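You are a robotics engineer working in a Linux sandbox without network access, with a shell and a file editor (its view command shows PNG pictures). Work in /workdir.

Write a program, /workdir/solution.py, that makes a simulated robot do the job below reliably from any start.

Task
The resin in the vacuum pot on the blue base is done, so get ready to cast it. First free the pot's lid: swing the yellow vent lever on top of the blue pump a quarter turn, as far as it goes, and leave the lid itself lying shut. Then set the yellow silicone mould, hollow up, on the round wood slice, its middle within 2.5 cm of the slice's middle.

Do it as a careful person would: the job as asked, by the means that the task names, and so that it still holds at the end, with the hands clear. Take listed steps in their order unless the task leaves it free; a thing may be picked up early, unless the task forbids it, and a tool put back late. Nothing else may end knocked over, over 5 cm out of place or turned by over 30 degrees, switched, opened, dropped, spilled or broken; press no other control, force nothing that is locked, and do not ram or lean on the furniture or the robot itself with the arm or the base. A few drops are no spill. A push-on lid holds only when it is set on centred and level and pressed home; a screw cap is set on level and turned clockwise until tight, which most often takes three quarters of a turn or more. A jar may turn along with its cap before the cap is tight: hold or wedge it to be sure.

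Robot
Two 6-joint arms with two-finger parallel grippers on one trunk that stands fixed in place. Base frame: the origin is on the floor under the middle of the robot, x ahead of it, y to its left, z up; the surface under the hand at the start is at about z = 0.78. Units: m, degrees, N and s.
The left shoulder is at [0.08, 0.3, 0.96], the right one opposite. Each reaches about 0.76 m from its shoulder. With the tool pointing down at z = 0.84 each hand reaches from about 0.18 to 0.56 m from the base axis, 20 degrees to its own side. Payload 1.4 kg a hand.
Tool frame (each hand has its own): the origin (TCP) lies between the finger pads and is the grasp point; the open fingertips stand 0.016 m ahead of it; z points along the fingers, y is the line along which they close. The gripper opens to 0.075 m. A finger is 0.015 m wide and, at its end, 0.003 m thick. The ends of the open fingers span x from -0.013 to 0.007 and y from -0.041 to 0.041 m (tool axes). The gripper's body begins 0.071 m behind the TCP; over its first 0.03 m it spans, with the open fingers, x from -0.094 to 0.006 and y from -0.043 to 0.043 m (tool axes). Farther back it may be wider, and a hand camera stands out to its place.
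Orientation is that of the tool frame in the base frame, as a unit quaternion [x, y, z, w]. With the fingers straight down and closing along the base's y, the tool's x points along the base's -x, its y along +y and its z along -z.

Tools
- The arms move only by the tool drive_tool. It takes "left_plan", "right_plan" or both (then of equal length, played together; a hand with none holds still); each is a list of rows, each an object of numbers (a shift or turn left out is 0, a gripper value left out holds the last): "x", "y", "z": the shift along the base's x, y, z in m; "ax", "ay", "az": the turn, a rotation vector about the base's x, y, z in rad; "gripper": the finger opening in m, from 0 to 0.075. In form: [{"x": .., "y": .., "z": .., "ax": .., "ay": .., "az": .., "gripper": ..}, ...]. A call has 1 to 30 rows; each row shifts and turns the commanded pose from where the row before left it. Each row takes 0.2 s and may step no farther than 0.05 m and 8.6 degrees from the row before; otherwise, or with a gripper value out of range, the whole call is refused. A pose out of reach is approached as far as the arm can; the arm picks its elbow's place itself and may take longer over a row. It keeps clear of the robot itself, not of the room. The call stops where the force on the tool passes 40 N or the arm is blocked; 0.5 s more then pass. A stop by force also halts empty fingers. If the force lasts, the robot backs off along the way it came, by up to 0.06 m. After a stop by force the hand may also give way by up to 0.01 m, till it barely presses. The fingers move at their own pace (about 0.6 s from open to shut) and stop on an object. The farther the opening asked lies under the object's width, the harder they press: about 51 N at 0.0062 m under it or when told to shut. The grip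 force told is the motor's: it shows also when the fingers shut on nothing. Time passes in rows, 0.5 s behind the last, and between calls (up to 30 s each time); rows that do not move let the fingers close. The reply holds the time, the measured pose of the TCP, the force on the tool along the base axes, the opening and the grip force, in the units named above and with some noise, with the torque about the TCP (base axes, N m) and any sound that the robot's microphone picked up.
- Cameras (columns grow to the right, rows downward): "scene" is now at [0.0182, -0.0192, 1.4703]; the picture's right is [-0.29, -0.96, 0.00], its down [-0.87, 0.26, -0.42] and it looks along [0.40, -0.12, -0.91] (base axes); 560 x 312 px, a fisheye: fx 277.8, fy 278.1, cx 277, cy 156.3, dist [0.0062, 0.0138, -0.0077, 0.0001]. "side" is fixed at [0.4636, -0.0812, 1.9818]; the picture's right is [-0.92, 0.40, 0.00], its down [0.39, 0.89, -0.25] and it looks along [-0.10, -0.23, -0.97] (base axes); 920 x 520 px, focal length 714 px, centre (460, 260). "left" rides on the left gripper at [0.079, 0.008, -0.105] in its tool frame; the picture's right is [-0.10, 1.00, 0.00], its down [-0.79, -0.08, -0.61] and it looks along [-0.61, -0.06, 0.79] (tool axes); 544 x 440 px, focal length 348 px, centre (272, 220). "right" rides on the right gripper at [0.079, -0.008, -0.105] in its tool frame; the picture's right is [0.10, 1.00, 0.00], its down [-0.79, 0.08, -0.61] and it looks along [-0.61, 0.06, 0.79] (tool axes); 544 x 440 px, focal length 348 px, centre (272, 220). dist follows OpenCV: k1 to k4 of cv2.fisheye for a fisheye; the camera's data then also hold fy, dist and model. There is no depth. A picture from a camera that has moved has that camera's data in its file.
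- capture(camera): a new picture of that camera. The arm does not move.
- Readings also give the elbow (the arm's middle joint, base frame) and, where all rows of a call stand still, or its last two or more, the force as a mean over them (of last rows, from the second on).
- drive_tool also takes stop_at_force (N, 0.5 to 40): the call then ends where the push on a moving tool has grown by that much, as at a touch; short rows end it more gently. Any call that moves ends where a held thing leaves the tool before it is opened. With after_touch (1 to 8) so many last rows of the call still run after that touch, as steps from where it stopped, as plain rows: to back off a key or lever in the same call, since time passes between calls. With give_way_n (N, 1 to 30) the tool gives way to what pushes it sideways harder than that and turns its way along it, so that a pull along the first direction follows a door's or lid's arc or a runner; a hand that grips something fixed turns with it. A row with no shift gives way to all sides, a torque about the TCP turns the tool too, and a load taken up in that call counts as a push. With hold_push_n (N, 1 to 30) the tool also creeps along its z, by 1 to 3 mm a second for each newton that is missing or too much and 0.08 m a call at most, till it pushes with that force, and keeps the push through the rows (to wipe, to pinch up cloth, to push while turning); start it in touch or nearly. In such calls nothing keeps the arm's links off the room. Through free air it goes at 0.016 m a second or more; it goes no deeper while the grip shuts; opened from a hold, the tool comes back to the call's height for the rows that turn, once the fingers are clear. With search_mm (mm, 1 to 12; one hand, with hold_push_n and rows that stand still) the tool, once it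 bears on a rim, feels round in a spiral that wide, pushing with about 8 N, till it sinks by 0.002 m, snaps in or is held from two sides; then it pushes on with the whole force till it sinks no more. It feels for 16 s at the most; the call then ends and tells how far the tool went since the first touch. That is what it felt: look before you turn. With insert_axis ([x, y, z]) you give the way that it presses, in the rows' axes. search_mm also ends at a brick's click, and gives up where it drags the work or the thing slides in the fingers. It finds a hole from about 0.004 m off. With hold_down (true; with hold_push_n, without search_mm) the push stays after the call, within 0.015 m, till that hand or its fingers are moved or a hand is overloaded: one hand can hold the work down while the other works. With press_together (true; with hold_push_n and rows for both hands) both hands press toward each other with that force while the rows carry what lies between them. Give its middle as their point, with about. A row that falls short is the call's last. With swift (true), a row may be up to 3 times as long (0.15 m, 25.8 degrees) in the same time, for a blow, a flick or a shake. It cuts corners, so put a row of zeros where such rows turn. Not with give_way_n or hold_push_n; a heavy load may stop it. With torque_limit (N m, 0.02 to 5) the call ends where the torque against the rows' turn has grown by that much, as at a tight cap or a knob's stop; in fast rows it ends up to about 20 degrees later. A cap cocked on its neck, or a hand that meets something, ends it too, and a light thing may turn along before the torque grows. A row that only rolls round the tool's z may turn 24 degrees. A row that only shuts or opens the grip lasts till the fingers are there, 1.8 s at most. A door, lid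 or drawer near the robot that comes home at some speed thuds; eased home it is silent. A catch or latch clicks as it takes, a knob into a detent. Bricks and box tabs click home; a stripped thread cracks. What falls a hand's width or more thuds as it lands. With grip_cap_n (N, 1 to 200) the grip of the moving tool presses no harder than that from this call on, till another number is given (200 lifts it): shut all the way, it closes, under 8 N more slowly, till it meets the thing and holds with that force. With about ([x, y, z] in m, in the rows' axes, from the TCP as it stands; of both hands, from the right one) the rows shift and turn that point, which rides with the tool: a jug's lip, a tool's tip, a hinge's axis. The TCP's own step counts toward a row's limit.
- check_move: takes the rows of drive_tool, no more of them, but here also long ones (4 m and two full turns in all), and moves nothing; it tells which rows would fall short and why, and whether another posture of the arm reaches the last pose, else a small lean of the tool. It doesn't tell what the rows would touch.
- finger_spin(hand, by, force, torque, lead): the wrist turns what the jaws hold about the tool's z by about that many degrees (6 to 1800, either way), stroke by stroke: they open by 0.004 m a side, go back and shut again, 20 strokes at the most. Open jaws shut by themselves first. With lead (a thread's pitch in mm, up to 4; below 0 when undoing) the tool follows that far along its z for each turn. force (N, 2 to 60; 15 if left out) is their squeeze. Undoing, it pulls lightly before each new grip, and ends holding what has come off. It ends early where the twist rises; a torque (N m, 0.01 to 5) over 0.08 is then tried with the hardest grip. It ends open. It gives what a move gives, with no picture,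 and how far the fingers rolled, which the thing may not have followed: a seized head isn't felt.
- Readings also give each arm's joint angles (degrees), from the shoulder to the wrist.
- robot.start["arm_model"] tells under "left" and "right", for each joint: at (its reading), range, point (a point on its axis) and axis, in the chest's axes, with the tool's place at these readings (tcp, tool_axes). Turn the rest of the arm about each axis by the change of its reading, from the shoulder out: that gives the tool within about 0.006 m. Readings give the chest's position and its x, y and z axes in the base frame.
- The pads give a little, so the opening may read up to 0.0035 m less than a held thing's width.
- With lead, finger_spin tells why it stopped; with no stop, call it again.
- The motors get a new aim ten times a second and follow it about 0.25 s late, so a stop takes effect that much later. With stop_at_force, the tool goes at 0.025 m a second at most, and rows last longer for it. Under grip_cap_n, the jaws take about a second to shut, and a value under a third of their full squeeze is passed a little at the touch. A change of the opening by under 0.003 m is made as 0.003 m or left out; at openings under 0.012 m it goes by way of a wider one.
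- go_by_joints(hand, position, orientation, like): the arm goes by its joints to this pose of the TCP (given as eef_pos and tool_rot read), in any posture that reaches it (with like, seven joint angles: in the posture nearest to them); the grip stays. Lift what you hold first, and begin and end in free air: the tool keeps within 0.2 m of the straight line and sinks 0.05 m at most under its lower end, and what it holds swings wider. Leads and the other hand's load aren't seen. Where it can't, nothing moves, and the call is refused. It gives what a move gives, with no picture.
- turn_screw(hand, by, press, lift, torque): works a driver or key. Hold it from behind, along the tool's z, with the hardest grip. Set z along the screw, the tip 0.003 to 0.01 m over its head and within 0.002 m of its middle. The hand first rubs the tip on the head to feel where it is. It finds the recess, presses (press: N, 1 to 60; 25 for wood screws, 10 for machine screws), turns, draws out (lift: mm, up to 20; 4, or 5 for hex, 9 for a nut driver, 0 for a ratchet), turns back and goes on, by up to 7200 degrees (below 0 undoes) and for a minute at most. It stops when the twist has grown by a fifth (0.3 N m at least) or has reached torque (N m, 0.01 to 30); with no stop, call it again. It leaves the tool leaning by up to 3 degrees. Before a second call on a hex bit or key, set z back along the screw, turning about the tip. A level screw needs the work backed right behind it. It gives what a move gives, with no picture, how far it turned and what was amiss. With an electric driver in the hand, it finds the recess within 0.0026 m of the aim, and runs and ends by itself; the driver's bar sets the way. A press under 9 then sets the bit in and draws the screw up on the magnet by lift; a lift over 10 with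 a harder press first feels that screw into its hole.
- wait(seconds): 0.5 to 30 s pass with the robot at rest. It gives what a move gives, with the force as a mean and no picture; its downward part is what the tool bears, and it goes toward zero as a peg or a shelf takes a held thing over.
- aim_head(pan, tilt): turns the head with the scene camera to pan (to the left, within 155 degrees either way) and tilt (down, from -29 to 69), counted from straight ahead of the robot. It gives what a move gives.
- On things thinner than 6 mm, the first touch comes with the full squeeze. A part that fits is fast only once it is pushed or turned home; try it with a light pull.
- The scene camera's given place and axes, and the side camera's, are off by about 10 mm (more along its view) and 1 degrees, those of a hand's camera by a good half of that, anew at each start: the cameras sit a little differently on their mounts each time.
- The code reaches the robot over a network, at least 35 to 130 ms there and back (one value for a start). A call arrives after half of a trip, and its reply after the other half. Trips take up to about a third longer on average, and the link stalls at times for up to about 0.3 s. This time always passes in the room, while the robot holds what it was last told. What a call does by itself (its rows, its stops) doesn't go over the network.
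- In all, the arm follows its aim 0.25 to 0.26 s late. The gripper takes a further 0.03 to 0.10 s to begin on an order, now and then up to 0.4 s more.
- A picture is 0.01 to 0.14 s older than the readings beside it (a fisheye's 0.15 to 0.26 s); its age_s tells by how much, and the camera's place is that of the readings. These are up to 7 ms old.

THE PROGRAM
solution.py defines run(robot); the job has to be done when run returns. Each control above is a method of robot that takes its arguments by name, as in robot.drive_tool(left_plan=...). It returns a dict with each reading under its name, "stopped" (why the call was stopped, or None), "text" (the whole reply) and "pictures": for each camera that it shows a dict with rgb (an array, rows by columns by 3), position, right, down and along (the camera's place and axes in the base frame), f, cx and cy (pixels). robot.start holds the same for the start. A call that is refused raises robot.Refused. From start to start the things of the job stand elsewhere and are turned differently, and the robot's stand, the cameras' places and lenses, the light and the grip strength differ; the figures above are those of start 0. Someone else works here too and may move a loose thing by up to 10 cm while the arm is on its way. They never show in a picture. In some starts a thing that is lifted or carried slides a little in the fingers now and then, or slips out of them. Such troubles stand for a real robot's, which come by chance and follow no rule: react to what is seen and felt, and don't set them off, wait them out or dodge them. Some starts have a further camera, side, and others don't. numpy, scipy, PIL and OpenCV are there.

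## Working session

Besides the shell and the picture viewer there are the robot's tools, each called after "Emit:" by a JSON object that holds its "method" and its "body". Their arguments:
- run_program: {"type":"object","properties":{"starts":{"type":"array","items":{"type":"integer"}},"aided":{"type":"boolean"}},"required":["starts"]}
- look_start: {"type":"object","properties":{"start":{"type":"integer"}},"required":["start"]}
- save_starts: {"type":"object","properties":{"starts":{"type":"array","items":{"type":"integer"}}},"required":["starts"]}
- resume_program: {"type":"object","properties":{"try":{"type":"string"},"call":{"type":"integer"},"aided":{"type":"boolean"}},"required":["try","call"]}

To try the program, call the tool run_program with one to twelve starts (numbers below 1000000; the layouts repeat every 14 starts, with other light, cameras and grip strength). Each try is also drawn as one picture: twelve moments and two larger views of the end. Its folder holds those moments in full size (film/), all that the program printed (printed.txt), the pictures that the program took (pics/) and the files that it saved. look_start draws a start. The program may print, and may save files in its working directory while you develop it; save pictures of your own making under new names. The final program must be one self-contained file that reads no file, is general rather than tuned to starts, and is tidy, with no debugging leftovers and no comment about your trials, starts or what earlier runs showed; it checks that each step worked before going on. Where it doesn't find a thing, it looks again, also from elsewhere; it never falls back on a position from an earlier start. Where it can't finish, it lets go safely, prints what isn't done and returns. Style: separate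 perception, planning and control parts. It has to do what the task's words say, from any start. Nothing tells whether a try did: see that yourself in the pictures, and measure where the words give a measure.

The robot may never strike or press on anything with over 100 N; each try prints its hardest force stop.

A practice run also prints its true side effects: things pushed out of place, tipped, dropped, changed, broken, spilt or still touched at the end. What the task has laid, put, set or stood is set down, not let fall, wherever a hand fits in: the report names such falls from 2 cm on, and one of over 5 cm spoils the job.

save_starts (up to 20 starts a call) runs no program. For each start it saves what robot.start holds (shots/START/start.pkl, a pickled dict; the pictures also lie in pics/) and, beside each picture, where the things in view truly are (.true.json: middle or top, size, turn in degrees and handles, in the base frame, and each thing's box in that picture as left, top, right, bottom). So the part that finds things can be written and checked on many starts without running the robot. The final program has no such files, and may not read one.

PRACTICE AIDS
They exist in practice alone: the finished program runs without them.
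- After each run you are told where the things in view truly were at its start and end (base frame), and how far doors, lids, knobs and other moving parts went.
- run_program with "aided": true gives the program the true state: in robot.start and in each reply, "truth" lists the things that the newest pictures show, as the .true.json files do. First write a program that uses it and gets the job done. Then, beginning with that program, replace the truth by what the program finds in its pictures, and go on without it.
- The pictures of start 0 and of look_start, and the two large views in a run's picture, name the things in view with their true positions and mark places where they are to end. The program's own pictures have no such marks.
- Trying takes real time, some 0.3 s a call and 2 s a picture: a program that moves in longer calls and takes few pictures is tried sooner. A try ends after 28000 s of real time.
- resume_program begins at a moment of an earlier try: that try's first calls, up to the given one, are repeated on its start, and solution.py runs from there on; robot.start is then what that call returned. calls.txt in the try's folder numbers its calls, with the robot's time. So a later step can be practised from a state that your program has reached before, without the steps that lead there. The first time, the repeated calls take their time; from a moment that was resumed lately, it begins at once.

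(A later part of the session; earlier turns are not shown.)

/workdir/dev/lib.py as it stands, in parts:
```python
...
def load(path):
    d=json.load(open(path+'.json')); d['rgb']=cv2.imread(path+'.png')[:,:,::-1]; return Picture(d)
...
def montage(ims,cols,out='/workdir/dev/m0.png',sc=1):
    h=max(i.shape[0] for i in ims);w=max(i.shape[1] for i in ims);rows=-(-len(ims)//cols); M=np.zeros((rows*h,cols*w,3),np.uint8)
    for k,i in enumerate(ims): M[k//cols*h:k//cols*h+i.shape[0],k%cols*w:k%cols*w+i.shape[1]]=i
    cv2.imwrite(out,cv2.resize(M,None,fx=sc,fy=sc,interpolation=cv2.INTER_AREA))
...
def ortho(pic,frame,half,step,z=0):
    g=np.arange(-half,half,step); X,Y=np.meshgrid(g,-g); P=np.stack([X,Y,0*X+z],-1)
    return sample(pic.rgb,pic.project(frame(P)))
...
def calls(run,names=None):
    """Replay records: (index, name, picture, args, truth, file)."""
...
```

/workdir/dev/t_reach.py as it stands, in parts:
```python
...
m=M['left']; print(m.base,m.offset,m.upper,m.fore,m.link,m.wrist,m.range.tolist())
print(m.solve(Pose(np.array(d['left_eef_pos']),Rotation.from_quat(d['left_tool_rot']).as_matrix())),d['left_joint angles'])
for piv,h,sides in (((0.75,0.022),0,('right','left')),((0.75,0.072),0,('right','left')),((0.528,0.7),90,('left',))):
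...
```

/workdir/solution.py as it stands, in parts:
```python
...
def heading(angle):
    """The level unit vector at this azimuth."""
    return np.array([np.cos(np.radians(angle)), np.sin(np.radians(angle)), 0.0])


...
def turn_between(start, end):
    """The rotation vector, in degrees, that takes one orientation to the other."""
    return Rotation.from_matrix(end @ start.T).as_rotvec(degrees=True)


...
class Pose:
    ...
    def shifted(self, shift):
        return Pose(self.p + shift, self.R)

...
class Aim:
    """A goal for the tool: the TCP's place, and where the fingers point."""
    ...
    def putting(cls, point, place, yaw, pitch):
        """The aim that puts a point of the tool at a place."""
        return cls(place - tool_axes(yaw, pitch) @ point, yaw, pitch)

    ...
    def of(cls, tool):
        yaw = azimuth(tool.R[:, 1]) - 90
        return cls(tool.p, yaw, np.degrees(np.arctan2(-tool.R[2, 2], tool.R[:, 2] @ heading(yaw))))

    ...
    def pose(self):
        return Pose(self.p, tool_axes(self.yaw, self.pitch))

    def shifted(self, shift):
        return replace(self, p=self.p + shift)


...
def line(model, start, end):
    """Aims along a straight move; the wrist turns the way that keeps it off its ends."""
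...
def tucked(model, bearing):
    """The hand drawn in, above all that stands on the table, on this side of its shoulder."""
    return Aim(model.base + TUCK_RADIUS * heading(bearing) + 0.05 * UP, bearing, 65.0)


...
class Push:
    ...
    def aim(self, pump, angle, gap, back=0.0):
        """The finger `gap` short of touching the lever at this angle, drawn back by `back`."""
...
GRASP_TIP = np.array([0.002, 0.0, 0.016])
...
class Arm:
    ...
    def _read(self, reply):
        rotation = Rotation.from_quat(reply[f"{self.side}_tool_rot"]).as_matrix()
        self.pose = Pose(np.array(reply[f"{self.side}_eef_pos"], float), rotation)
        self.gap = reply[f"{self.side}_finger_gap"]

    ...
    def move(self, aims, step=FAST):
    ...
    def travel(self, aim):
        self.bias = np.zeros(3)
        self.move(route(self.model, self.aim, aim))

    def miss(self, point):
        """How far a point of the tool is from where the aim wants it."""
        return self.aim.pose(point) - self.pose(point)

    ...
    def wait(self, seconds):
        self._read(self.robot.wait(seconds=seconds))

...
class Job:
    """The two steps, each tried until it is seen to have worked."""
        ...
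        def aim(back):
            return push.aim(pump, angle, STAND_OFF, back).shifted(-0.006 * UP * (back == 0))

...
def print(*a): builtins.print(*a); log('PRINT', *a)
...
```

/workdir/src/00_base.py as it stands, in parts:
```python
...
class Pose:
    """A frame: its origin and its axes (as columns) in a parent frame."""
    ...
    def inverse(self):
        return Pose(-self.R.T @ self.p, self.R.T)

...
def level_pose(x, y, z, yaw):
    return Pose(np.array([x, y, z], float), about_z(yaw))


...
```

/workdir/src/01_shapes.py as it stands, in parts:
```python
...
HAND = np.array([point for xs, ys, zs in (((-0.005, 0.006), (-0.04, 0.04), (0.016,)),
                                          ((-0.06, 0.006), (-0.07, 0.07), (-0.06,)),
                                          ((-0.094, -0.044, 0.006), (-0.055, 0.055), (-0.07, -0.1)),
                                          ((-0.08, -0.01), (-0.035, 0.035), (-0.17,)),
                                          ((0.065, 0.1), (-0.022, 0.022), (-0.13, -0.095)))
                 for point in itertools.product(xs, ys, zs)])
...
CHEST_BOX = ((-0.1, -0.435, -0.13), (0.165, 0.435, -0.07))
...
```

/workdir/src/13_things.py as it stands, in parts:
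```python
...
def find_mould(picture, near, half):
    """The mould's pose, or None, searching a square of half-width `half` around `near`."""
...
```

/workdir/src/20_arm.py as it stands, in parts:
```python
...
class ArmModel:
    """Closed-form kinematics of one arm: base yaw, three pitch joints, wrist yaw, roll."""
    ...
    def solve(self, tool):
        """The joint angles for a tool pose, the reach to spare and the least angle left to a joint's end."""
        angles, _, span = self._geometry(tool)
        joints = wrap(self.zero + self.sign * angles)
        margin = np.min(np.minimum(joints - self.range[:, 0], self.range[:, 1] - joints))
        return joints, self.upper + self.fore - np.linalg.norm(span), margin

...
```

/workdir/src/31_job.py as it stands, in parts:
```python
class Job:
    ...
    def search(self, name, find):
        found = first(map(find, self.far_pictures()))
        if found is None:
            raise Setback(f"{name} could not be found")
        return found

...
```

```bash
cd /workdir && for r in 016_start43 015_start22 015_start29 016_start26; do echo == $r; sed -n '/plan_pick/,$p' runs/$r/log.txt | grep -v ' J ' | cut -c1-170 | sed -n '1,200p' | awk '/grip \(0.0,/{p=1} p' | head -30; done
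```

```text
== 016_start43
[82]   grip (0.0,) 0.0546 F [0.1 0.3 1.9]
[84]   settled miss [-0.1 -1.2  0.4] bias [5.3 0.  7.5] F [-1.   1.4 -3.9] lever 90.0
[86]   settled miss [-0.  1. -1.] bias [2.5 0.  1.7] F [ 3.9 -1.1 -0.2] lever 90.0
[88] look left tip [304.  311.4 809.1] q0.94 t=108.3 lever 90.0 mould [0.305, 0.31, 0.817] -135.0 tilt 1
[88] find_mould [305.3 308.6 804. ] yaw 132.3 up [-1.8 -0.3]
[88]   tip in mould [ 4.8 -1.   5. ]
[88] find_slice [290.4 329.3 779.3] yaw 0.0 up [ 2.2 -0.8]
[89]   settled miss [-2.4  0.9  0.5] bias [2.5 0.  1.7] F [ 2.9 -0.8 -1.8] lever 90.0
[91] look left tip [292.5 330.7 812. ] q0.94 t=110.7 lever 90.0 mould [0.294, 0.331, 0.82] -135.0 tilt 1
[91] find_mould [295.5 329.3 797.7] yaw 145.0 up [ 2.2 -3.4]
[91]   tip in mould [ 6.2 -0.2 13.7]
[91] find_slice [290.2 328.  778.8] yaw 1.3 up [ 1.5 -0.1]
[92]   settled miss [-0.4 -0.1 -1.1] bias [2.5 0.  1.7] F [ 2.1  0.4 -0.1] lever 90.0
[94]   grip (0.075,) 0.0745 F [ 1.9  0.1 -1. ]
[97] look left tip [285.5 327.8 865.8] q0.94 t=116.8 lever 90.0 mould [0.289, 0.332, 0.802] -135.0 tilt 0
[97] find_mould [282.8 333.8 793.3] yaw 132.6 up [ 0.4 -1. ]
[97]   tip in mould [-2.9  1.5 72.4]
[97] shows_hollow True
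[97] find_slice [287.3 329.2 777.3] yaw -1.7 up [ 1.7 -0.3]
[98] PRINT Done: the pot is vented and the mould lies on the slice.
[98] END t=122.6 lever 90.0 mould [0.289, 0.332, 0.802] -135.0 tilt 0
== 015_start22
[68]   grip (0.0,) 0.0542 F [ 0.4 -1.4  0.9]
[70]   settled miss [ 0.6 -0.2 -0.8] bias [ 4.9 -3.4  6.9] F [-4.1  1.4 -1.8] lever 90.0
[72]   settled miss [-0.9  1.5 -0.9] bias [ 1.9 -0.8 -0.8] F [ 2.3 -1.9  0.3] lever 90.0
[74] look left tip [533.  131.7 813.3] q0.86 t=91.1 lever 90.0 mould [0.529, 0.134, 0.816] -110.0 tilt 1
[74] find_mould [535.2 129.6 807.6] yaw 156.1 up [-4.4 -0.5]
[74]   tip in mould [ 4.4 -1.2  5.3]
[74] find_slice [549.  138.4 784.2] yaw -0.1 up [-0.6  0.2]
[75]   settled miss [ 0.8  1.1 -0.4] bias [ 1.9 -0.8 -0.8] F [-7.8  1.4 -1.1] lever 90.0
[77] look left tip [545.9 139.5 819.3] q0.86 t=93.4 lever 90.0 mould [0.541, 0.141, 0.822] -111.0 tilt 1
[77] find_mould [548.2 137.2 807.9] yaw 157.1 up [ 1.6 -2.3]
[77]   tip in mould [ 5.3 -1.6 10.4]
[77] find_slice [551.2 138.3 781.7] yaw -1.2 up [-1.2  0.5]
[78]   settled miss [ 1.8  0.7 -0.8] bias [ 1.9 -0.8 -0.8] F [-5.   0.3 -0.2] lever 90.0
[80]   grip (0.075,) 0.0749 F [ 0.4 -0.3  0.3]
[83] look left tip [547.9 140.8 855.1] q0.86 t=100.0 lever 90.0 mould [0.542, 0.142, 0.802] -111.0 tilt 0
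[83] find_mould [545.4 140.2 797.9] yaw 156.3 up [-2.   0.6]
[83]   tip in mould [-2.3 -1.7 56.5]
[83] shows_hollow True
[83] find_slice [552.8 137.7 782.5] yaw -0.3 up [-1.1  0.6]
[84] PRINT Done: the pot is vented and the mould lies on the slice.
[84] END t=103.7 lever 90.0 mould [0.542, 0.142, 0.802] -111.0 tilt 0
== 015_start29
[83]   grip (0.0,) 0.0546 F [-1.   0.5  2.1]
[85]   settled miss [-0.6 -0.5 -0.3] bias [ 5.8 -3.8  7.8] F [ 0.2 -1.1 -2.2] lever 90.0
[87]   settled miss [ 0.1  0.3 -1.8] bias [3.1 0.5 1.7] F [ 0.9 -1.1  0.1] lever 90.0
[89] look left tip [295.3 311.5 809.6] q0.97 t=113.1 lever 90.0 mould [0.296, 0.31, 0.816] -135.0 tilt 4
[89] find_mould [297.9 307.2 801.2] yaw 133.2 up [-2.7 -1.1]
[89]   tip in mould [ 6.7 -1.5  8.3]
[89] find_slice [291.  329.2 778.9] yaw 0.8 up [ 2.6 -0.9]
[90]   settled miss [-2.6 -0.4  0.5] bias [3.1 0.5 1.7] F [ 3.1 -1.1 -1.6] lever 90.0
[92] look left tip [291.9 333.5 815.1] q0.97 t=115.6 lever 90.0 mould [0.294, 0.333, 0.822] -135.0 tilt 4
[92] find_mould [294.4 328.8 806.5] yaw 132.6 up [-3.2 -1.3]
[92]   tip in mould [ 7.  -1.8  8.6]
[92] find_slice [290.5 327.6 778.5] yaw 0.2 up [ 1.8 -0.4]
[94]   settled miss [ 1.  -1.1 -0.4] bias [ 0.7  0.5 -1.6] F [ 1.7 -0.4  1.2] lever 90.0
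[96]   grip (0.075,) 0.075 F [ 1.3 -1.3  0.6]
[99] look left tip [284.9 333.  855.3] q0.97 t=123.2 lever 90.0 mould [0.29, 0.333, 0.802] -135.0 tilt 0
[99] find_mould [285.2 335.  792.7] yaw 132.8 up [-0.1 -2. ]
[99]   tip in mould [ 2.2  0.  62.4]
[99] shows_hollow True
[99] find_slice [288.4 328.8 777. ] yaw -1.3 up [ 1.8 -0.3]
[100] PRINT Done: the pot is vented and the mould lies on the slice.
[100] END t=129.0 lever 90.0 mould [0.29, 0.333, 0.802] -135.0 tilt 0
== 016_start26
[99]   grip (0.0,) 0.0545 F [0.1 2.9 7.9]
[101]   settled miss [1.7 0.4 0.5] bias [0.  0.  2.2] F [-0.2  0.8 -2.9] lever 90.0
[103]   settled miss [ 0.8 -1.4 -1.1] bias [ 0.  -3.5  2.2] F [-3.2  0.8  0.1] lever 90.0
[105] look left tip [406.3 184.  808.7] q0.96 t=137.4 lever 90.0 mould [0.405, 0.18, 0.813] 170.0 tilt 2
[105] find_mould [403.4 179.7 804. ] yaw 79.8 up [ 0.9 -0.7]
[105]   tip in mould [ 3.1 -2.   5.7]
[105] find_slice [414.6 191.  778.9] yaw -0.5 up [ 0. -0.]
[106]   settled miss [ 0.5  2.4 -0.8] bias [ 0.  -3.5  2.2] F [-8.1 -1.5  1.7] lever 90.0
[108] look left tip [417.6 193.1 813.5] q0.96 t=139.8 lever 90.0 mould [0.416, 0.187, 0.818] 169.0 tilt 2
[108] find_mould [414.6 189.  808.6] yaw 79.8 up [ 0.9 -0.8]
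[108]   tip in mould [ 2.9 -2.   6. ]
[108] find_slice None
[109]   settled miss [-2.   2.9 -2.6] bias [ 0.  -3.5  2.2] F [-0.5 -0.2  1.9] lever 90.0
[111]   grip (0.075,) 0.0749 F [-1.  -0.2  0.6]
[114] look left tip [412.9 191.8 850.4] q0.96 t=146.6 lever 90.0 mould [0.418, 0.187, 0.802] 169.0 tilt 0
[114] find_mould [418.4 189.3 795.4] yaw 77.6 up [0.8 1.1]
[114]   tip in mould [-1.6  6.3 55.9]
[114] shows_hollow True
[114] find_slice [415.6 192.8 778.4] yaw -1.8 up [-0.  0.]
[115] PRINT Done: the pot is vented and the mould lies on the slice.
[115] END t=152.2 lever 90.0 mould [0.418, 0.187, 0.802] 169.0 tilt 0
```

```bash
cd /workdir && sed -n '/plan_pick/,$p' runs/016_start26/log.txt | grep -v ' J ' | cut -c1-170 | head -24; cat dev/t_lay.py | head -30
```

```text
[73] plan_pick left ; Aim [295.4 155.3 796.1] 69 85
[77] look left tip [297.  155.4 872.4] q0.96 t=94.8 lever 90.0 mould [0.302, 0.163, 0.788] 162.0 tilt 0
[77] find_mould [307.  157.6 783.8] yaw 70.4 up [-0.   2.3]
[77]   tip in mould [-10.7   7.5  88.2]
[77] shows_hollow True
[79]   settled miss [-1.1  1.4 -1.3] bias [ 0.   0.  -2.1] F [ 0.1 -1.   1.3] lever 90.0
[81] look left tip [308.8 161.7 818.4] q0.96 t=98.8 lever 90.0 mould [0.242, 0.211, 0.788] 160.0 tilt 0
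[81] find_mould [243.8 203.6 781.6] yaw 69.7 up [-1.3  2. ]
[81]   tip in mould [-19.6 -76.6  33.6]
[83] PRINT Setback: the mould lies where this hand cannot take it.
[86] find_mould [240.  207.6 768. ] yaw 67.1 up [0.1 0.1]
[86] find_slice [409.6 182.3 774.6] yaw -1.3 up [0.2 0. ]
[86] plan_pick left ; Aim [240.3 213.  792.9] 67 120
[89] look left tip [237.3 206.6 869.2] q0.96 t=116.8 lever 90.0 mould [0.242, 0.211, 0.788] 160.0 tilt 0
[89] find_mould [242.5 215.  780.8] yaw 68.3 up [0.9 0.6]
[89]   tip in mould [-12.8   2.7  89.1]
[89] shows_hollow True
[90]   settled miss [-0.6  0.9 -1.4] bias [0. 0. 0.] F [-0.2 -1.6  1.7] lever 90.0
[92] look left tip [245.1 216.5 814.4] q0.96 t=119.9 lever 90.0 mould [0.242, 0.211, 0.788] 160.0 tilt 0
[92] find_mould [241.2 214.4 779.7] yaw 68.2 up [1.3 0.7]
[92]   tip in mould [ 1.  -2.2 35.8]
[95]   settled miss [-0.9 -0.5 -2. ] bias [ 0.   0.  -7.9] F [0.  2.7 9.6] lever 90.0
[97] look left tip [243.5 217.  780.6] q0.96 t=125.2 lever 90.0 mould [0.242, 0.211, 0.788] 160.0 tilt 0
[97] find_mould [240.3 212.7 778.4] yaw 68.0 up [1.4 0.8]
from lib import *
for s in range(14):
    t={}
    for f in sorted(glob.glob(f'shots/{s}/pics/*.true.json')):
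        for th in json.load(open(f))['things']: t[th['name']]=th
    v=t.get('vent valve'); m=t.get('yellow silicone mould'); w=t.get('large wood slice face'); k=t.get('kitchen scale')
    d=pickle.load(open(f'shots/{s}/start.pkl','rb'))
    print(s,'piv',v['pivot'][:2],'mould',m['centre'][:2],m['size'],'long',wrap(m['yaw']+90,180),'slice',w['top'][:2],'scale',k and k['centre'][:2],'L',d['left_eef_pos'][:2],'R',d['right_eef_pos'][:2])
```

```bash
cd /workdir && cat > dev/probe.py <<'E'

def run(robot):
    import re, pickle
    job = Job(robot); out = []; f = open('log.txt', 'w')
    arm = job.arms['left']
    def row(a, b):
        return dict(zip(("x", "y", "z", "ax", "ay", "az"), np.r_[b.p - a.p, np.radians(turn_between(a.R, b.R))].tolist()))
    n = 0
    for y, yaw, pitch, z in itertools.product((0.27, 0.1), (-90, -55, -20, 20, 55, 90), (90, 105, 120), (0.0, 0.05, 0.09)):
        aims = [Aim.putting(GRASP_TIP, np.array([x, y, 0.78 + z]), yaw, pitch) for x in np.arange(0.32, 0.15, -0.007)]
        way = line(arm.model, arm.aim, aims[0]); poses = [arm.command] + [a.pose for a in way + aims[1:]]
        r = robot.check_move(left_plan=[row(a, b) for a, b in zip(poses, poses[1:])])
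        if n < 3: print(r, file=f); n += 1
        out.append((y, yaw, pitch, z, len(way), r['text'], [(p.p, p.R) for p in poses[1:]]))
    pickle.dump(out, open('probe.pkl', 'wb'))
    # what a shortfall and go_by_joints do to the command
    arm.travel(tucked(arm.model, 0)); print('tucked', arm.miss(np.zeros(3)), file=f)
    r = robot.drive_tool(left_plan=[dict(x=0.03)] * 25); arm._read(r); print(r['text'], r['stopped'], list(r), file=f)
    arm.command, arm.aim = arm.pose, Aim.of(arm.pose)
    arm.move([tucked(arm.model, 0)]); print('back', arm.miss(np.zeros(3)), file=f)
    r = robot.wait(seconds=0.5)
    r = robot.go_by_joints(hand='left', position=arm.aim.p.tolist(), orientation=Rotation.from_matrix(arm.aim.pose.R).as_quat().tolist(), like=list(r['left_joint angles']))
    arm._read(r); print(r['text'], arm.miss(np.zeros(3)), file=f)
    for d in (0.1, -0.1):
        arm.move([arm.aim.shifted(d * heading(0))]); print('after', arm.miss(np.zeros(3)), turn_between(arm.pose.R, arm.aim.pose.R), file=f)
    f.close()
E
cat src/*.py dev/probe.py > solution.py
```

```text
(no output)
```

Emit:
{"method": "run_program", "body": {"starts": [52], "aided": true}}

```text
start 52: the program ran to its end; ended at 25 s after 115 calls; force stops 0; side effects: none; picture: runs/020_start52/film.png
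truly, at the start (base frame, m): vent valve middle [0.75, 0.055, 0.959], turned to 0.0 degrees (shut 0.0, open 90.0); yellow silicone mould middle [0.231, 0.275, 0.788], turned -137.0 degrees; large wood slice face top [0.394, 0.23, 0.794], turned -148.0 degrees; rough wood slice middle [0.394, 0.23, 0.787], turned -98.0 degrees; big rusty nail middle [0.506, -0.382, 0.786], turned -97.0 degrees; rusty nail middle [0.553, -0.33, 0.785], turned -73.0 degrees; big rusty nail middle [0.484, -0.429, 0.786], turned 124.0 degrees; rusty nail middle [0.508, -0.415, 0.785], turned 34.0 degrees; rusty nail middle [0.618, -0.333, 0.785], turned -45.0 degrees; kitchen scale tare button middle [0.441, -0.073, 0.799], slid to -0.0 (shut 0.0, open 0.002); dry piece of bark middle [0.631, -0.388, 0.786], turned -90.0 degrees; resin-wet nail middle [0.52, -0.579, 0.792], turned -90.0 degrees; resin-wet nail middle [0.515, -0.581, 0.792], turned 91.0 degrees; kitchen scale middle [0.525, -0.015, 0.789], turned -88.0 degrees; resin-wet nail middle [0.525, -0.584, 0.792], turned 91.0 degrees; resin-coated bark middle [0.536, -0.582, 0.787], turned -90.0 degrees
truly, at the end (base frame, m): vent valve middle [0.75, 0.055, 0.959], turned to 0.0 degrees (shut 0.0, open 90.0); yellow silicone mould middle [0.231, 0.275, 0.788], turned -137.0 degrees; large wood slice face top [0.394, 0.23, 0.794], turned -148.0 degrees; big rusty nail middle [0.506, -0.382, 0.786], turned -97.0 degrees; rusty nail middle [0.553, -0.33, 0.785], turned -73.0 degrees; big rusty nail middle [0.484, -0.429, 0.786], turned 124.0 degrees; rusty nail middle [0.508, -0.415, 0.785], turned 34.0 degrees; rough wood slice middle [0.394, 0.23, 0.787], turned -98.0 degrees; rusty nail middle [0.618, -0.333, 0.785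], turned -45.0 degrees; kitchen scale tare button middle [0.441, -0.073, 0.799], slid to -0.0 (shut 0.0, open 0.002); dry piece of bark middle [0.631, -0.388, 0.786], turned -90.0 degrees; resin-wet nail middle [0.52, -0.579, 0.792], turned -90.0 degrees; resin-wet nail middle [0.515, -0.581, 0.792], turned 91.0 degrees; kitchen scale middle [0.525, -0.015, 0.789], turned -88.0 degrees; resin-wet nail middle [0.525, -0.584, 0.792], turned 91.0 degrees; resin-coated bark middle [0.536, -0.582, 0.787], turned -90.0 degrees
truly, parts that move: vent valve turns from 0 (shut) to 90 (open) degrees: 0 at the start, 0 to 0 on the way, 0 at the end; kitchen scale tare button slides from 0 (shut) to 2 (open) mm: -0 at the start, -0 to -0 on the way, -0 at the end; degasser lid turns from 0 (shut) to 100 (open) degrees: -0 at the start, -0 to -0 on the way, -0 at the end; vacuum pump switch turns from -14 (shut) to 14 (open) degrees: -14 at the start, -14 to -14 on the way, -14 at the end
```

```bash
cd /workdir && cut -c1-1500 runs/020_start52/log.txt
```

```text
{'stopped': None, 'text': "left hand would fall short: row 17, 18, 19, 20, 21, 22, 23, 24, 25, 26, 27 (row 17: the arm would meet the robot's body; short by 0.006 m and 0.0 degrees; no clear posture reaches the last pose from here)", 'left hand would fall short': "row 17, 18, 19, 20, 21, 22, 23, 24, 25, 26, 27 (row 17: the arm would meet the robot's body; short by 0.006 m and 0.0 degrees; no clear posture reaches the last pose from here)", 'truth': [{'name': 'vent valve', 'centre': [0.75, 0.055, 0.959], 'handles': [[0.75, 0.048, 0.96]], 'moves': 'turns', 'axis': [0.0, 0.0, -1.0], 'pivot': [0.75, 0.072, 0.951], 'now': 0.0, 'shut_open': [0.0, 90.0]}, {'name': 'yellow silicone mould', 'centre': [0.231, 0.275, 0.788],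 'size': [0.061, 0.084, 0.016], 'yaw': -137.0, 'tilt': 0, 'foot_top_z': [0.78, 0.796]}, {'name': 'large wood slice face', 'top': [0.394, 0.23, 0.794], 'size': [0.052, 0.052], 'yaw': -148.0}, {'name': 'rough wood slice', 'centre': [0.394, 0.23, 0.787], 'size': [0.095, 0.095, 0.014], 'yaw': -98.0, 'tilt': 0, 'foot_top_z': [0.78, 0.794]}, {'name': 'big rusty nail', 'centre': [0.506, -0.382, 0.786], 'size': [0.064, 0.008, 0.008], 'yaw': -97.0, 'tilt': 2, 'foot_top_z': [0.781, 0.791]}, {'name': 'rusty nail', 'centre': [0.553, -0.33, 0.785], 'size': [0.052, 0.006, 0.006], 'yaw': -73.0, 'tilt': 2, 'foot_top_z': [0.781, 0.789]}, {'name': 'big rusty nail', 'centre': [0.484, -0.429, 0.786], 'size': [0.064, 0.008, 0.008], 'yaw': 124.0, 'tilt': 2, 'foot_top_z': [0.781, 0.791]}, 
{'stopped': None, 'text': "left hand would fall short: row 20, 21, 22, 23, 24, 25, 26, 27 (row 20: the arm would meet the robot's body; short by 0.009 m and 0.0 degrees; no clear posture reaches the last pose from here)", 'left hand would fall short': "row 20, 21, 22, 23, 24, 25, 26, 27 (row 20: the arm would meet the robot's body; short by 0.009 m and 0.0 degrees; no clear posture reaches the last pose from here)", 'truth': [{'name': 'vent valve', 'centre': [0.75, 0.055, 0.959], 'handles': [[0.75, 0.048, 0.96]], 'moves': 'turns', 'axis': [0.0, 0.0, -1.0], 'pivot': [0.75, 0.072, 0.951], 'now': 0.0, 'shut_open': [0.0, 90.0]}, {'name': 'yellow silicone mould', 'centre': [0.231, 0.275, 0.788], 'size': [0.061, 0.084, 0.016], 'yaw': -137.0, 'tilt': 0, 'foot_top_z': [0.78, 0.796]}, {'name': 'large wood slice face', 'top': [0.394, 0.23, 0.794], 'size': [0.052, 0.052], 'yaw': -148.0}, {'name': 'rough wood slice', 'centre': [0.394, 0.23, 0.787], 'size': [0.095, 0.095, 0.014], 'yaw': -98.0, 'tilt': 0, 'foot_top_z': [0.78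, 0.794]}, {'name': 'big rusty nail', 'centre': [0.506, -0.382, 0.786], 'size': [0.064, 0.008, 0.008], 'yaw': -97.0, 'tilt': 2, 'foot_top_z': [0.781, 0.791]}, {'name': 'rusty nail', 'centre': [0.553, -0.33, 0.785], 'size': [0.052, 0.006, 0.006], 'yaw': -73.0, 'tilt': 2, 'foot_top_z': [0.781, 0.789]}, {'name': 'big rusty nail', 'centre': [0.484, -0.429, 0.786], 'size': [0.064, 0.008, 0.008], 'yaw': 124.0, 'tilt': 2, 'foot_top_z': [0.781, 0.791]}, {'name': 'rusty nail', '
{'stopped': None, 'text': "left hand would fall short: row 23, 24, 25, 26, 27 (row 23: the arm would meet the robot's body; short by 0.005 m and 0.0 degrees; no clear posture reaches the last pose from here; it does with the tool turned by [0.0, 30.0, 0.0] degrees about the base axes)", 'left hand would fall short': "row 23, 24, 25, 26, 27 (row 23: the arm would meet the robot's body; short by 0.005 m and 0.0 degrees; no clear posture reaches the last pose from here; it does with the tool turned by [0.0, 30.0, 0.0] degrees about the base axes)", 'truth': [{'name': 'vent valve', 'centre': [0.75, 0.055, 0.959], 'handles': [[0.75, 0.048, 0.96]], 'moves': 'turns', 'axis': [0.0, 0.0, -1.0], 'pivot': [0.75, 0.072, 0.951], 'now': 0.0, 'shut_open': [0.0, 90.0]}, {'name': 'yellow silicone mould', 'centre': [0.231, 0.275, 0.788], 'size': [0.061, 0.084, 0.016], 'yaw': -137.0, 'tilt': 0, 'foot_top_z': [0.78, 0.796]}, {'name': 'large wood slice face', 'top': [0.394, 0.23, 0.794], 'size': [0.052, 0.052], 'yaw': -148.0}, {'name': 'rough wood slice', 'centre': [0.394, 0.23, 0.787], 'size': [0.095, 0.095, 0.014], 'yaw': -98.0, 'tilt': 0, 'foot_top_z': [0.78, 0.794]}, {'name': 'big rusty nail', 'centre': [0.506, -0.382, 0.786], 'size': [0.064, 0.008, 0.008], 'yaw': -97.0, 'tilt': 2, 'foot_top_z': [0.781, 0.791]}, {'name':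 'rusty nail', 'centre': [0.553, -0.33, 0.785], 'size': [0.052, 0.006, 0.006], 'yaw': -73.0, 'tilt': 2, 'foot_top_z': [0.781, 0.789]}, {'name': 'big rusty nail', 'centre': [0.
tucked [-0.0008  0.0003 -0.0002]
clock: 18.0
left_eef_pos: [0.5756, 0.3006, 1.0198]
left_tool_rot: [-0.001, 0.972, 0.0, 0.236]
left_ft_force: [-4.8, 0.3, -1.2]
left_wrist_torque: [-0.03, -0.19, 0.02]
left_finger_gap: 0.075
left_grasp_force: 0.1
left_joint angles: [-0.1, 53.0, 0.0, 18.5, 81.1, 90.1, 0.0]
left_elbow: [0.291, 0.3002, 1.119]
left hand out of reach, approached as far as the arm can: row 8 (row 8: the arm can't take that pose from this posture; short by 0.011 m and 0.0 degrees)
right_eef_pos: [0.3972, -0.3004, 0.8856]
right_tool_rot: [-0.004, 1.0, -0.003, 0.002]
right_ft_force: [0.2, -0.1, -0.4]
right_wrist_torque: [-0.02, -0.01, 0.01]
right_finger_gap: 0.075
right_grasp_force: 0.0
right_joint angles: [0.1, 26.6, 0.0, 93.3, 59.9, 90.3, -0.4]
right_elbow: [0.198, -0.3, 1.196]
left joints allow a turn about the tool's z of: [120.0, -120.0]
chest position: [0.0001, -0.0001, 0.96]
chest axes: [[1.0, 0.0, 0.0], [0.0, 1.0, 0.0], [0.0, 0.0, 1.0]]
head pan, tilt: [45.3, 57.5] None ['stopped', 'text', 'clock', 'left_eef_pos', 'left_tool_rot', 'left_ft_force', 'left_wrist_torque', 'left_finger_gap', 'left_grasp_force', 'left_joint angles', 'left_elbow', 'left hand out of reach, approached as far as the arm can', 'right_eef_pos', 'right_tool_rot', 'right_ft_force', 'right_wrist_torque', 'right_finger_gap', 'right_grasp_force', 'right_joint angles', 'right_elbow', "left joints allow a turn about the tool's z of", 'chest position', 'chest axes', 'head pan, tilt', 'truth', 'pictures']
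back [ 0.0045 -0.0004  0.0081]
clock: 22.2
left_eef_pos: [0.3366, 0.3, 1.0047]
left_tool_rot: [0.001, 0.979, -0.001, 0.204]
left_ft_force: [0.8, 0.0, -1.3]
left_wrist_torque: [-0.01, 0.05, 0.02]
left_finger_gap: 0.075
left_grasp_force: 0.1
left_joint angles: [-0.1, -11.0, 0.0, 109.4, 58.0, 89.8, -0.2]
left_elbow: [0.03, 0.3001, 1.219]
right_eef_pos: [0.3972, -0.3004, 0.8856]
right_tool_rot: [-0.004, 1.0, -0.003, 0.002]
right_ft_force: [-0.3, 0.4, 0.2]
right_wrist_torque: [-0.02, 0.0, -0.04]
right_finger_gap: 0.075
right_grasp_force: 0.0
right_joint angles: [0.1, 26.6, 0.0, 93.3, 59.9, 90.3, -0.4]
right_elbow: [0.198, -0.3, 1.196]
chest position: [0.0001, -0.0001, 0.96]
chest axes: [[1.0, 0.0, 0.0], [0.0, 1.0, 0.0], [0.0, 0.0, 1.0]]
head pan, tilt: [45.3, 57.5] [ 3.5e-03 -1.0e-04  5.3e-03]
after [ 0.0023 -0.0004  0.0012] [0.11190554 0.54248495 0.02480886]
after [-0.0019 -0.0014  0.0025] [ 0.08707769 -0.40228939  0.1366846 ]
```

```bash
cd /workdir && cat > dev/t_probe.py <<'E'
from lib import *
out=pickle.load(open('runs/020_start52/probe.pkl','rb'))
d=pickle.load(open('shots/52/start.pkl','rb')); M=ArmModel(d,'left'); ob=[(level_pose(0,0,.96,0),CHEST_BOX)]
def signed(P):
    l=ob[0][0].inverse()(P(HAND)); lo,hi=map(np.array,CHEST_BOX); e=np.maximum(lo-l,l-hi)
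    return (np.linalg.norm(np.maximum(e,0),axis=1)+np.minimum(e.max(1),0)).min()
for y,yaw,pitch,z,n,text,poses in out:
    m=re.search(r'\(row (\d+): (.*?); short by (\S+) m and (\S+)',text)
    if not m: print(y,yaw,pitch,z,'free'); continue
    k=int(m[1])-1; P=Pose(*poses[k]); Q=P.shifted(float(m[3])*heading(0))
    print(y,yaw,pitch,z,'way' if k<n else '',f'x {Q(GRASP_TIP)[0]*1000:.0f} clear {signed(Q)*1000:.0f} margin {M.solve(Q)[2]:.0f}',m[2][:40],m[3],m[4])
E
PYTHONPATH=dev python dev/t_probe.py | column -c 200
```

```text
bash: column: command not found
Traceback (most recent call last):
  File "/workdir/dev/t_probe.py", line 1, in <module>
    from lib import *
  File "/workdir/dev/lib.py", line 2, in <module>
    for _f in sorted(glob.glob('/workdir/src/*.py')): exec(compile(open(_f).read(),_f,'exec'))
                                                      ~~~~^^^^^^^^^^^^^^^^^^^^^^^^^^^^^^^^^^^^
  File "/workdir/src/00_base.py", line 11, in <module>
    import cv2
ModuleNotFoundError: No module named 'cv2'
```

```bash
cd /workdir && echo $PYTHONPATH; python dev/t_probe.py | paste - - 
```

```text
0.27 -90 90 0.0  x 228 clear -7 margin 22 the arm would meet the robot's body 0.006 0.0	0.27 -90 90 0.05  x 210 clear 5 margin 25 the arm would meet the robot's body 0.009 0.0
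0.27 -90 90 0.09  x 185 clear -20 margin 28 the arm would meet the robot's body 0.005 0.0	0.27 -90 105 0.0  x 228 clear -7 margin 28 the arm would meet the robot's body 0.006 0.0
0.27 -90 105 0.05  x 214 clear -3 margin 31 the arm would meet the robot's body 0.006 0.0	0.27 -90 105 0.09  x 172 clear -22 margin 26 the arm would meet the robot's body 0.006 0.0
0.27 -90 120 0.0  x 228 clear -7 margin 37 the arm would meet the robot's body 0.006 0.0	0.27 -90 120 0.05  x 228 clear -7 margin 36 the arm would meet the robot's body 0.006 0.0
0.27 -90 120 0.09 free	0.27 -55 90 0.0  x 218 clear -7 margin 25 the arm would meet the robot's body 0.003 0.0
0.27 -55 90 0.05  x 204 clear 4 margin 28 the arm would meet the robot's body 0.01 0.0	0.27 -55 90 0.09 free
0.27 -55 105 0.0  x 208 clear -5 margin 34 the arm would meet the robot's body 0.007 0.0	0.27 -55 105 0.05  x 200 clear 0 margin 37 the arm would meet the robot's body 0.006 0.0
0.27 -55 105 0.09 free	0.27 -55 120 0.0  x 199 clear -4 margin 40 the arm would meet the robot's body 0.005 0.0
0.27 -55 120 0.05  x 200 clear 0 margin 28 the arm would meet the robot's body 0.006 0.0	0.27 -55 120 0.09 free
0.27 -20 90 0.0  x 204 clear 1 margin 24 the arm would meet the robot's body 0.01 0.0	0.27 -20 90 0.05  x 218 clear 30 margin 33 the arm would meet the robot's body 0.01 0.0
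0.27 -20 90 0.09  x 211 clear 29 margin 33 the arm would meet the robot's body 0.01 0.0	0.27 -20 105 0.0  x 179 clear 5 margin 32 the arm would meet the robot's body 0.006 0.0
0.27 -20 105 0.05  x 186 clear 4 margin 35 the arm would meet the robot's body 0.006 0.0	0.27 -20 105 0.09  x 174 clear -8 margin 25 the arm would meet the robot's body 0.008 0.0
0.27 -20 120 0.0  x 177 clear 18 margin 38 the arm would meet the robot's body 0.004 0.0	0.27 -20 120 0.05  x 183 clear 1 margin 26 the arm would meet the robot's body 0.01 0.0
0.27 -20 120 0.09 free	0.27 20 90 0.0  x 189 clear -4 margin 20 the arm would meet the robot's body 0.009 0.0
0.27 20 90 0.05  x 200 clear 18 margin 28 the arm would meet the robot's body 0.006 0.0	0.27 20 90 0.09  x 176 clear -6 margin 30 the arm would meet the robot's body 0.01 0.0
0.27 20 105 0.0  x 179 clear 5 margin 29 the arm would meet the robot's body 0.006 0.0	0.27 20 105 0.05  x 183 clear 1 margin 35 the arm would meet the robot's body 0.01 0.0
0.27 20 105 0.09  x 157 clear -19 margin 25 the arm would meet the robot's body 0.005 0.0	0.27 20 120 0.0  x 177 clear 18 margin 41 the arm would meet the robot's body 0.004 0.0
0.27 20 120 0.05  x 183 clear 1 margin 28 the arm would meet the robot's body 0.01 0.0	0.27 20 120 0.09 free
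0.27 55 90 0.0  x 217 clear -8 margin 22 the arm would meet the robot's body 0.009 0.0	0.27 55 90 0.05  x 204 clear 4 margin 26 the arm would meet the robot's body 0.01 0.0
0.27 55 90 0.09  x 182 clear -18 margin 28 the arm would meet the robot's body 0.009 0.0	0.27 55 105 0.0  x 207 clear -6 margin 28 the arm would meet the robot's body 0.006 0.0
0.27 55 105 0.05  x 200 clear 0 margin 32 the arm would meet the robot's body 0.006 0.0	0.27 55 105 0.09  x 165 clear -22 margin 25 the arm would meet the robot's body 0.006 0.0
0.27 55 120 0.0  x 198 clear -5 margin 36 the arm would meet the robot's body 0.004 0.0	0.27 55 120 0.05  x 200 clear 0 margin 33 the arm would meet the robot's body 0.006 0.0
0.27 55 120 0.09 free	0.27 90 90 0.0  x 228 clear -7 margin 19 the arm would meet the robot's body 0.006 0.0
0.27 90 90 0.05  x 210 clear 5 margin 22 the arm would meet the robot's body 0.009 0.0	0.27 90 90 0.09  x 193 clear -12 margin 26 the arm would meet the robot's body 0.006 0.0
0.27 90 105 0.0  x 228 clear -7 margin 21 the arm would meet the robot's body 0.006 0.0	0.27 90 105 0.05  x 214 clear -3 margin 24 the arm would meet the robot's body 0.006 0.0
0.27 90 105 0.09  x 190 clear -15 margin 26 the arm would meet the robot's body 0.003 0.0	0.27 90 120 0.0  x 228 clear -7 margin 26 the arm would meet the robot's body 0.006 0.0
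0.27 90 120 0.05  x 228 clear -7 margin 29 the arm would meet the robot's body 0.006 0.0	0.27 90 120 0.09  x 186 clear -19 margin 27 the arm would meet the robot's body 0.006 0.0
0.1 -90 90 0.0  x 228 clear -7 margin 49 the arm would meet the robot's body 0.006 0.0	0.1 -90 90 0.05  x 210 clear 5 margin 43 the arm would meet the robot's body 0.009 0.0
0.1 -90 90 0.09 free	0.1 -90 105 0.0  x 228 clear -7 margin 40 the arm would meet the robot's body 0.006 0.0
0.1 -90 105 0.05  x 214 clear -3 margin 30 the arm would meet the robot's body 0.006 0.0	0.1 -90 105 0.09 free
0.1 -90 120 0.0  x 228 clear -7 margin 24 the arm would meet the robot's body 0.006 0.0	0.1 -90 120 0.05  x 228 clear -7 margin 16 the arm would meet the robot's body 0.006 0.0
0.1 -90 120 0.09 free	0.1 -55 90 0.0  x 218 clear -7 margin 50 the arm would meet the robot's body 0.003 0.0
0.1 -55 90 0.05  x 204 clear 4 margin 43 the arm would meet the robot's body 0.01 0.0	0.1 -55 90 0.09 free
0.1 -55 105 0.0  x 208 clear -5 margin 37 the arm would meet the robot's body 0.007 0.0	0.1 -55 105 0.05  x 200 clear 0 margin 28 the arm would meet the robot's body 0.006 0.0
0.1 -55 105 0.09 free	0.1 -55 120 0.0  x 199 clear -4 margin 21 the arm would meet the robot's body 0.005 0.0
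0.1 -55 120 0.05 way x 330 clear 128 margin -5 joint 4 at its end (1 is at the shoulder 0.01 3.0	0.1 -55 120 0.09 way x 358 clear 158 margin -22 joint 4 at its end (1 is at the shoulder 0.038 11.0
0.1 -20 90 0.0  x 190 clear -3 margin 44 the arm would meet the robot's body 0.01 0.0	0.1 -20 90 0.05  x 184 clear 2 margin 44 the arm would meet the robot's body 0.004 0.0
0.1 -20 90 0.09 free	0.1 -20 105 0.0  x 180 clear 6 margin 43 the arm would meet the robot's body 0.007 0.0
0.1 -20 105 0.05  x 183 clear 1 margin 32 the arm would meet the robot's body 0.01 0.0	0.1 -20 105 0.09 free
0.1 -20 120 0.0  x 177 clear 18 margin 28 the arm would meet the robot's body 0.004 0.0	0.1 -20 120 0.05 way x 327 clear 145 margin -4 joint 4 at its end (1 is at the shoulder 0.007 1.0
0.1 -20 120 0.09 way x 358 clear 176 margin -27 joint 4 at its end (1 is at the shoulder 0.038 7.0	0.1 20 90 0.0  x 189 clear -4 margin 38 the arm would meet the robot's body 0.009 0.0
0.1 20 90 0.05  x 184 clear 2 margin 42 the arm would meet the robot's body 0.004 0.0	0.1 20 90 0.09 free
0.1 20 105 0.0  x 180 clear 6 margin 42 the arm would meet the robot's body 0.007 0.0	0.1 20 105 0.05  x 183 clear 1 margin 40 the arm would meet the robot's body 0.01 0.0
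0.1 20 105 0.09 free	0.1 20 120 0.0  x 177 clear 18 margin 45 the arm would meet the robot's body 0.004 0.0
0.1 20 120 0.05  x 183 clear 1 margin 34 the arm would meet the robot's body 0.01 0.0	0.1 20 120 0.09 free
0.1 55 90 0.0  x 217 clear -8 margin 21 the arm would meet the robot's body 0.009 0.0	0.1 55 90 0.05  x 204 clear 4 margin 19 the arm would meet the robot's body 0.01 0.0
0.1 55 90 0.09 free	0.1 55 105 0.0  x 207 clear -6 margin 31 the arm would meet the robot's body 0.006 0.0
0.1 55 105 0.05  x 200 clear 0 margin 30 the arm would meet the robot's body 0.006 0.0	0.1 55 105 0.09 free
0.1 55 120 0.0  x 198 clear -5 margin 32 the arm would meet the robot's body 0.004 0.0	0.1 55 120 0.05  x 200 clear 0 margin 36 the arm would meet the robot's body 0.006 0.0
0.1 55 120 0.09 free	0.1 90 90 0.0 way x 325 clear 90 margin -2 joint 6 at its end (1 is at the shoulder 0.005 2.0
0.1 90 90 0.05 way x 325 clear 91 margin -2 joint 6 at its end (1 is at the shoulder 0.005 2.0	0.1 90 90 0.09 way x 325 clear 106 margin -2 joint 6 at its end (1 is at the shoulder 0.005 2.0
0.1 90 105 0.0  x 266 clear 31 margin -1 joint 6 at its end (1 is at the shoulder 0.009 0.0	0.1 90 105 0.05  x 266 clear 31 margin -1 joint 6 at its end (1 is at the shoulder 0.009 0.0
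0.1 90 105 0.09  x 266 clear 49 margin -1 joint 6 at its end (1 is at the shoulder 0.009 0.0	0.1 90 120 0.0  x 228 clear -7 margin 3 the arm would meet the robot's body 0.006 0.0
0.1 90 120 0.05  x 228 clear -7 margin 3 the arm would meet the robot's body 0.006 0.0	0.1 90 120 0.09  x 203 clear -2 margin -1 joint 6 at its end (1 is at the shoulder 0.009 0.0
```

```bash
cd /workdir && cat > dev/t_hol2.py <<'E'
from lib import *
ims=[]
for run in ('019_start44','019_start47'):
    for n,name,pic,args,T,f in calls(run,['find_mould']):
        if pic.doubt==3:
            m=find_mould(pic,*args); 
            o=ortho(pic,pic.pose.inverse()@m,0.05,0.00025,0.016); o=np.ascontiguousarray(o[:,:,::-1].astype(np.uint8))
            for k in range(-4,5): cv2.line(o,(200+k*40,195),(200+k*40,205),(0,0,255)); cv2.line(o,(195,200+k*40),(205,200+k*40),(0,0,255))
            ims.append(o)
            if len(ims)%3==0: break
montage(ims,3)
E
python dev/t_hol2.py
```

```text
(no output)
```

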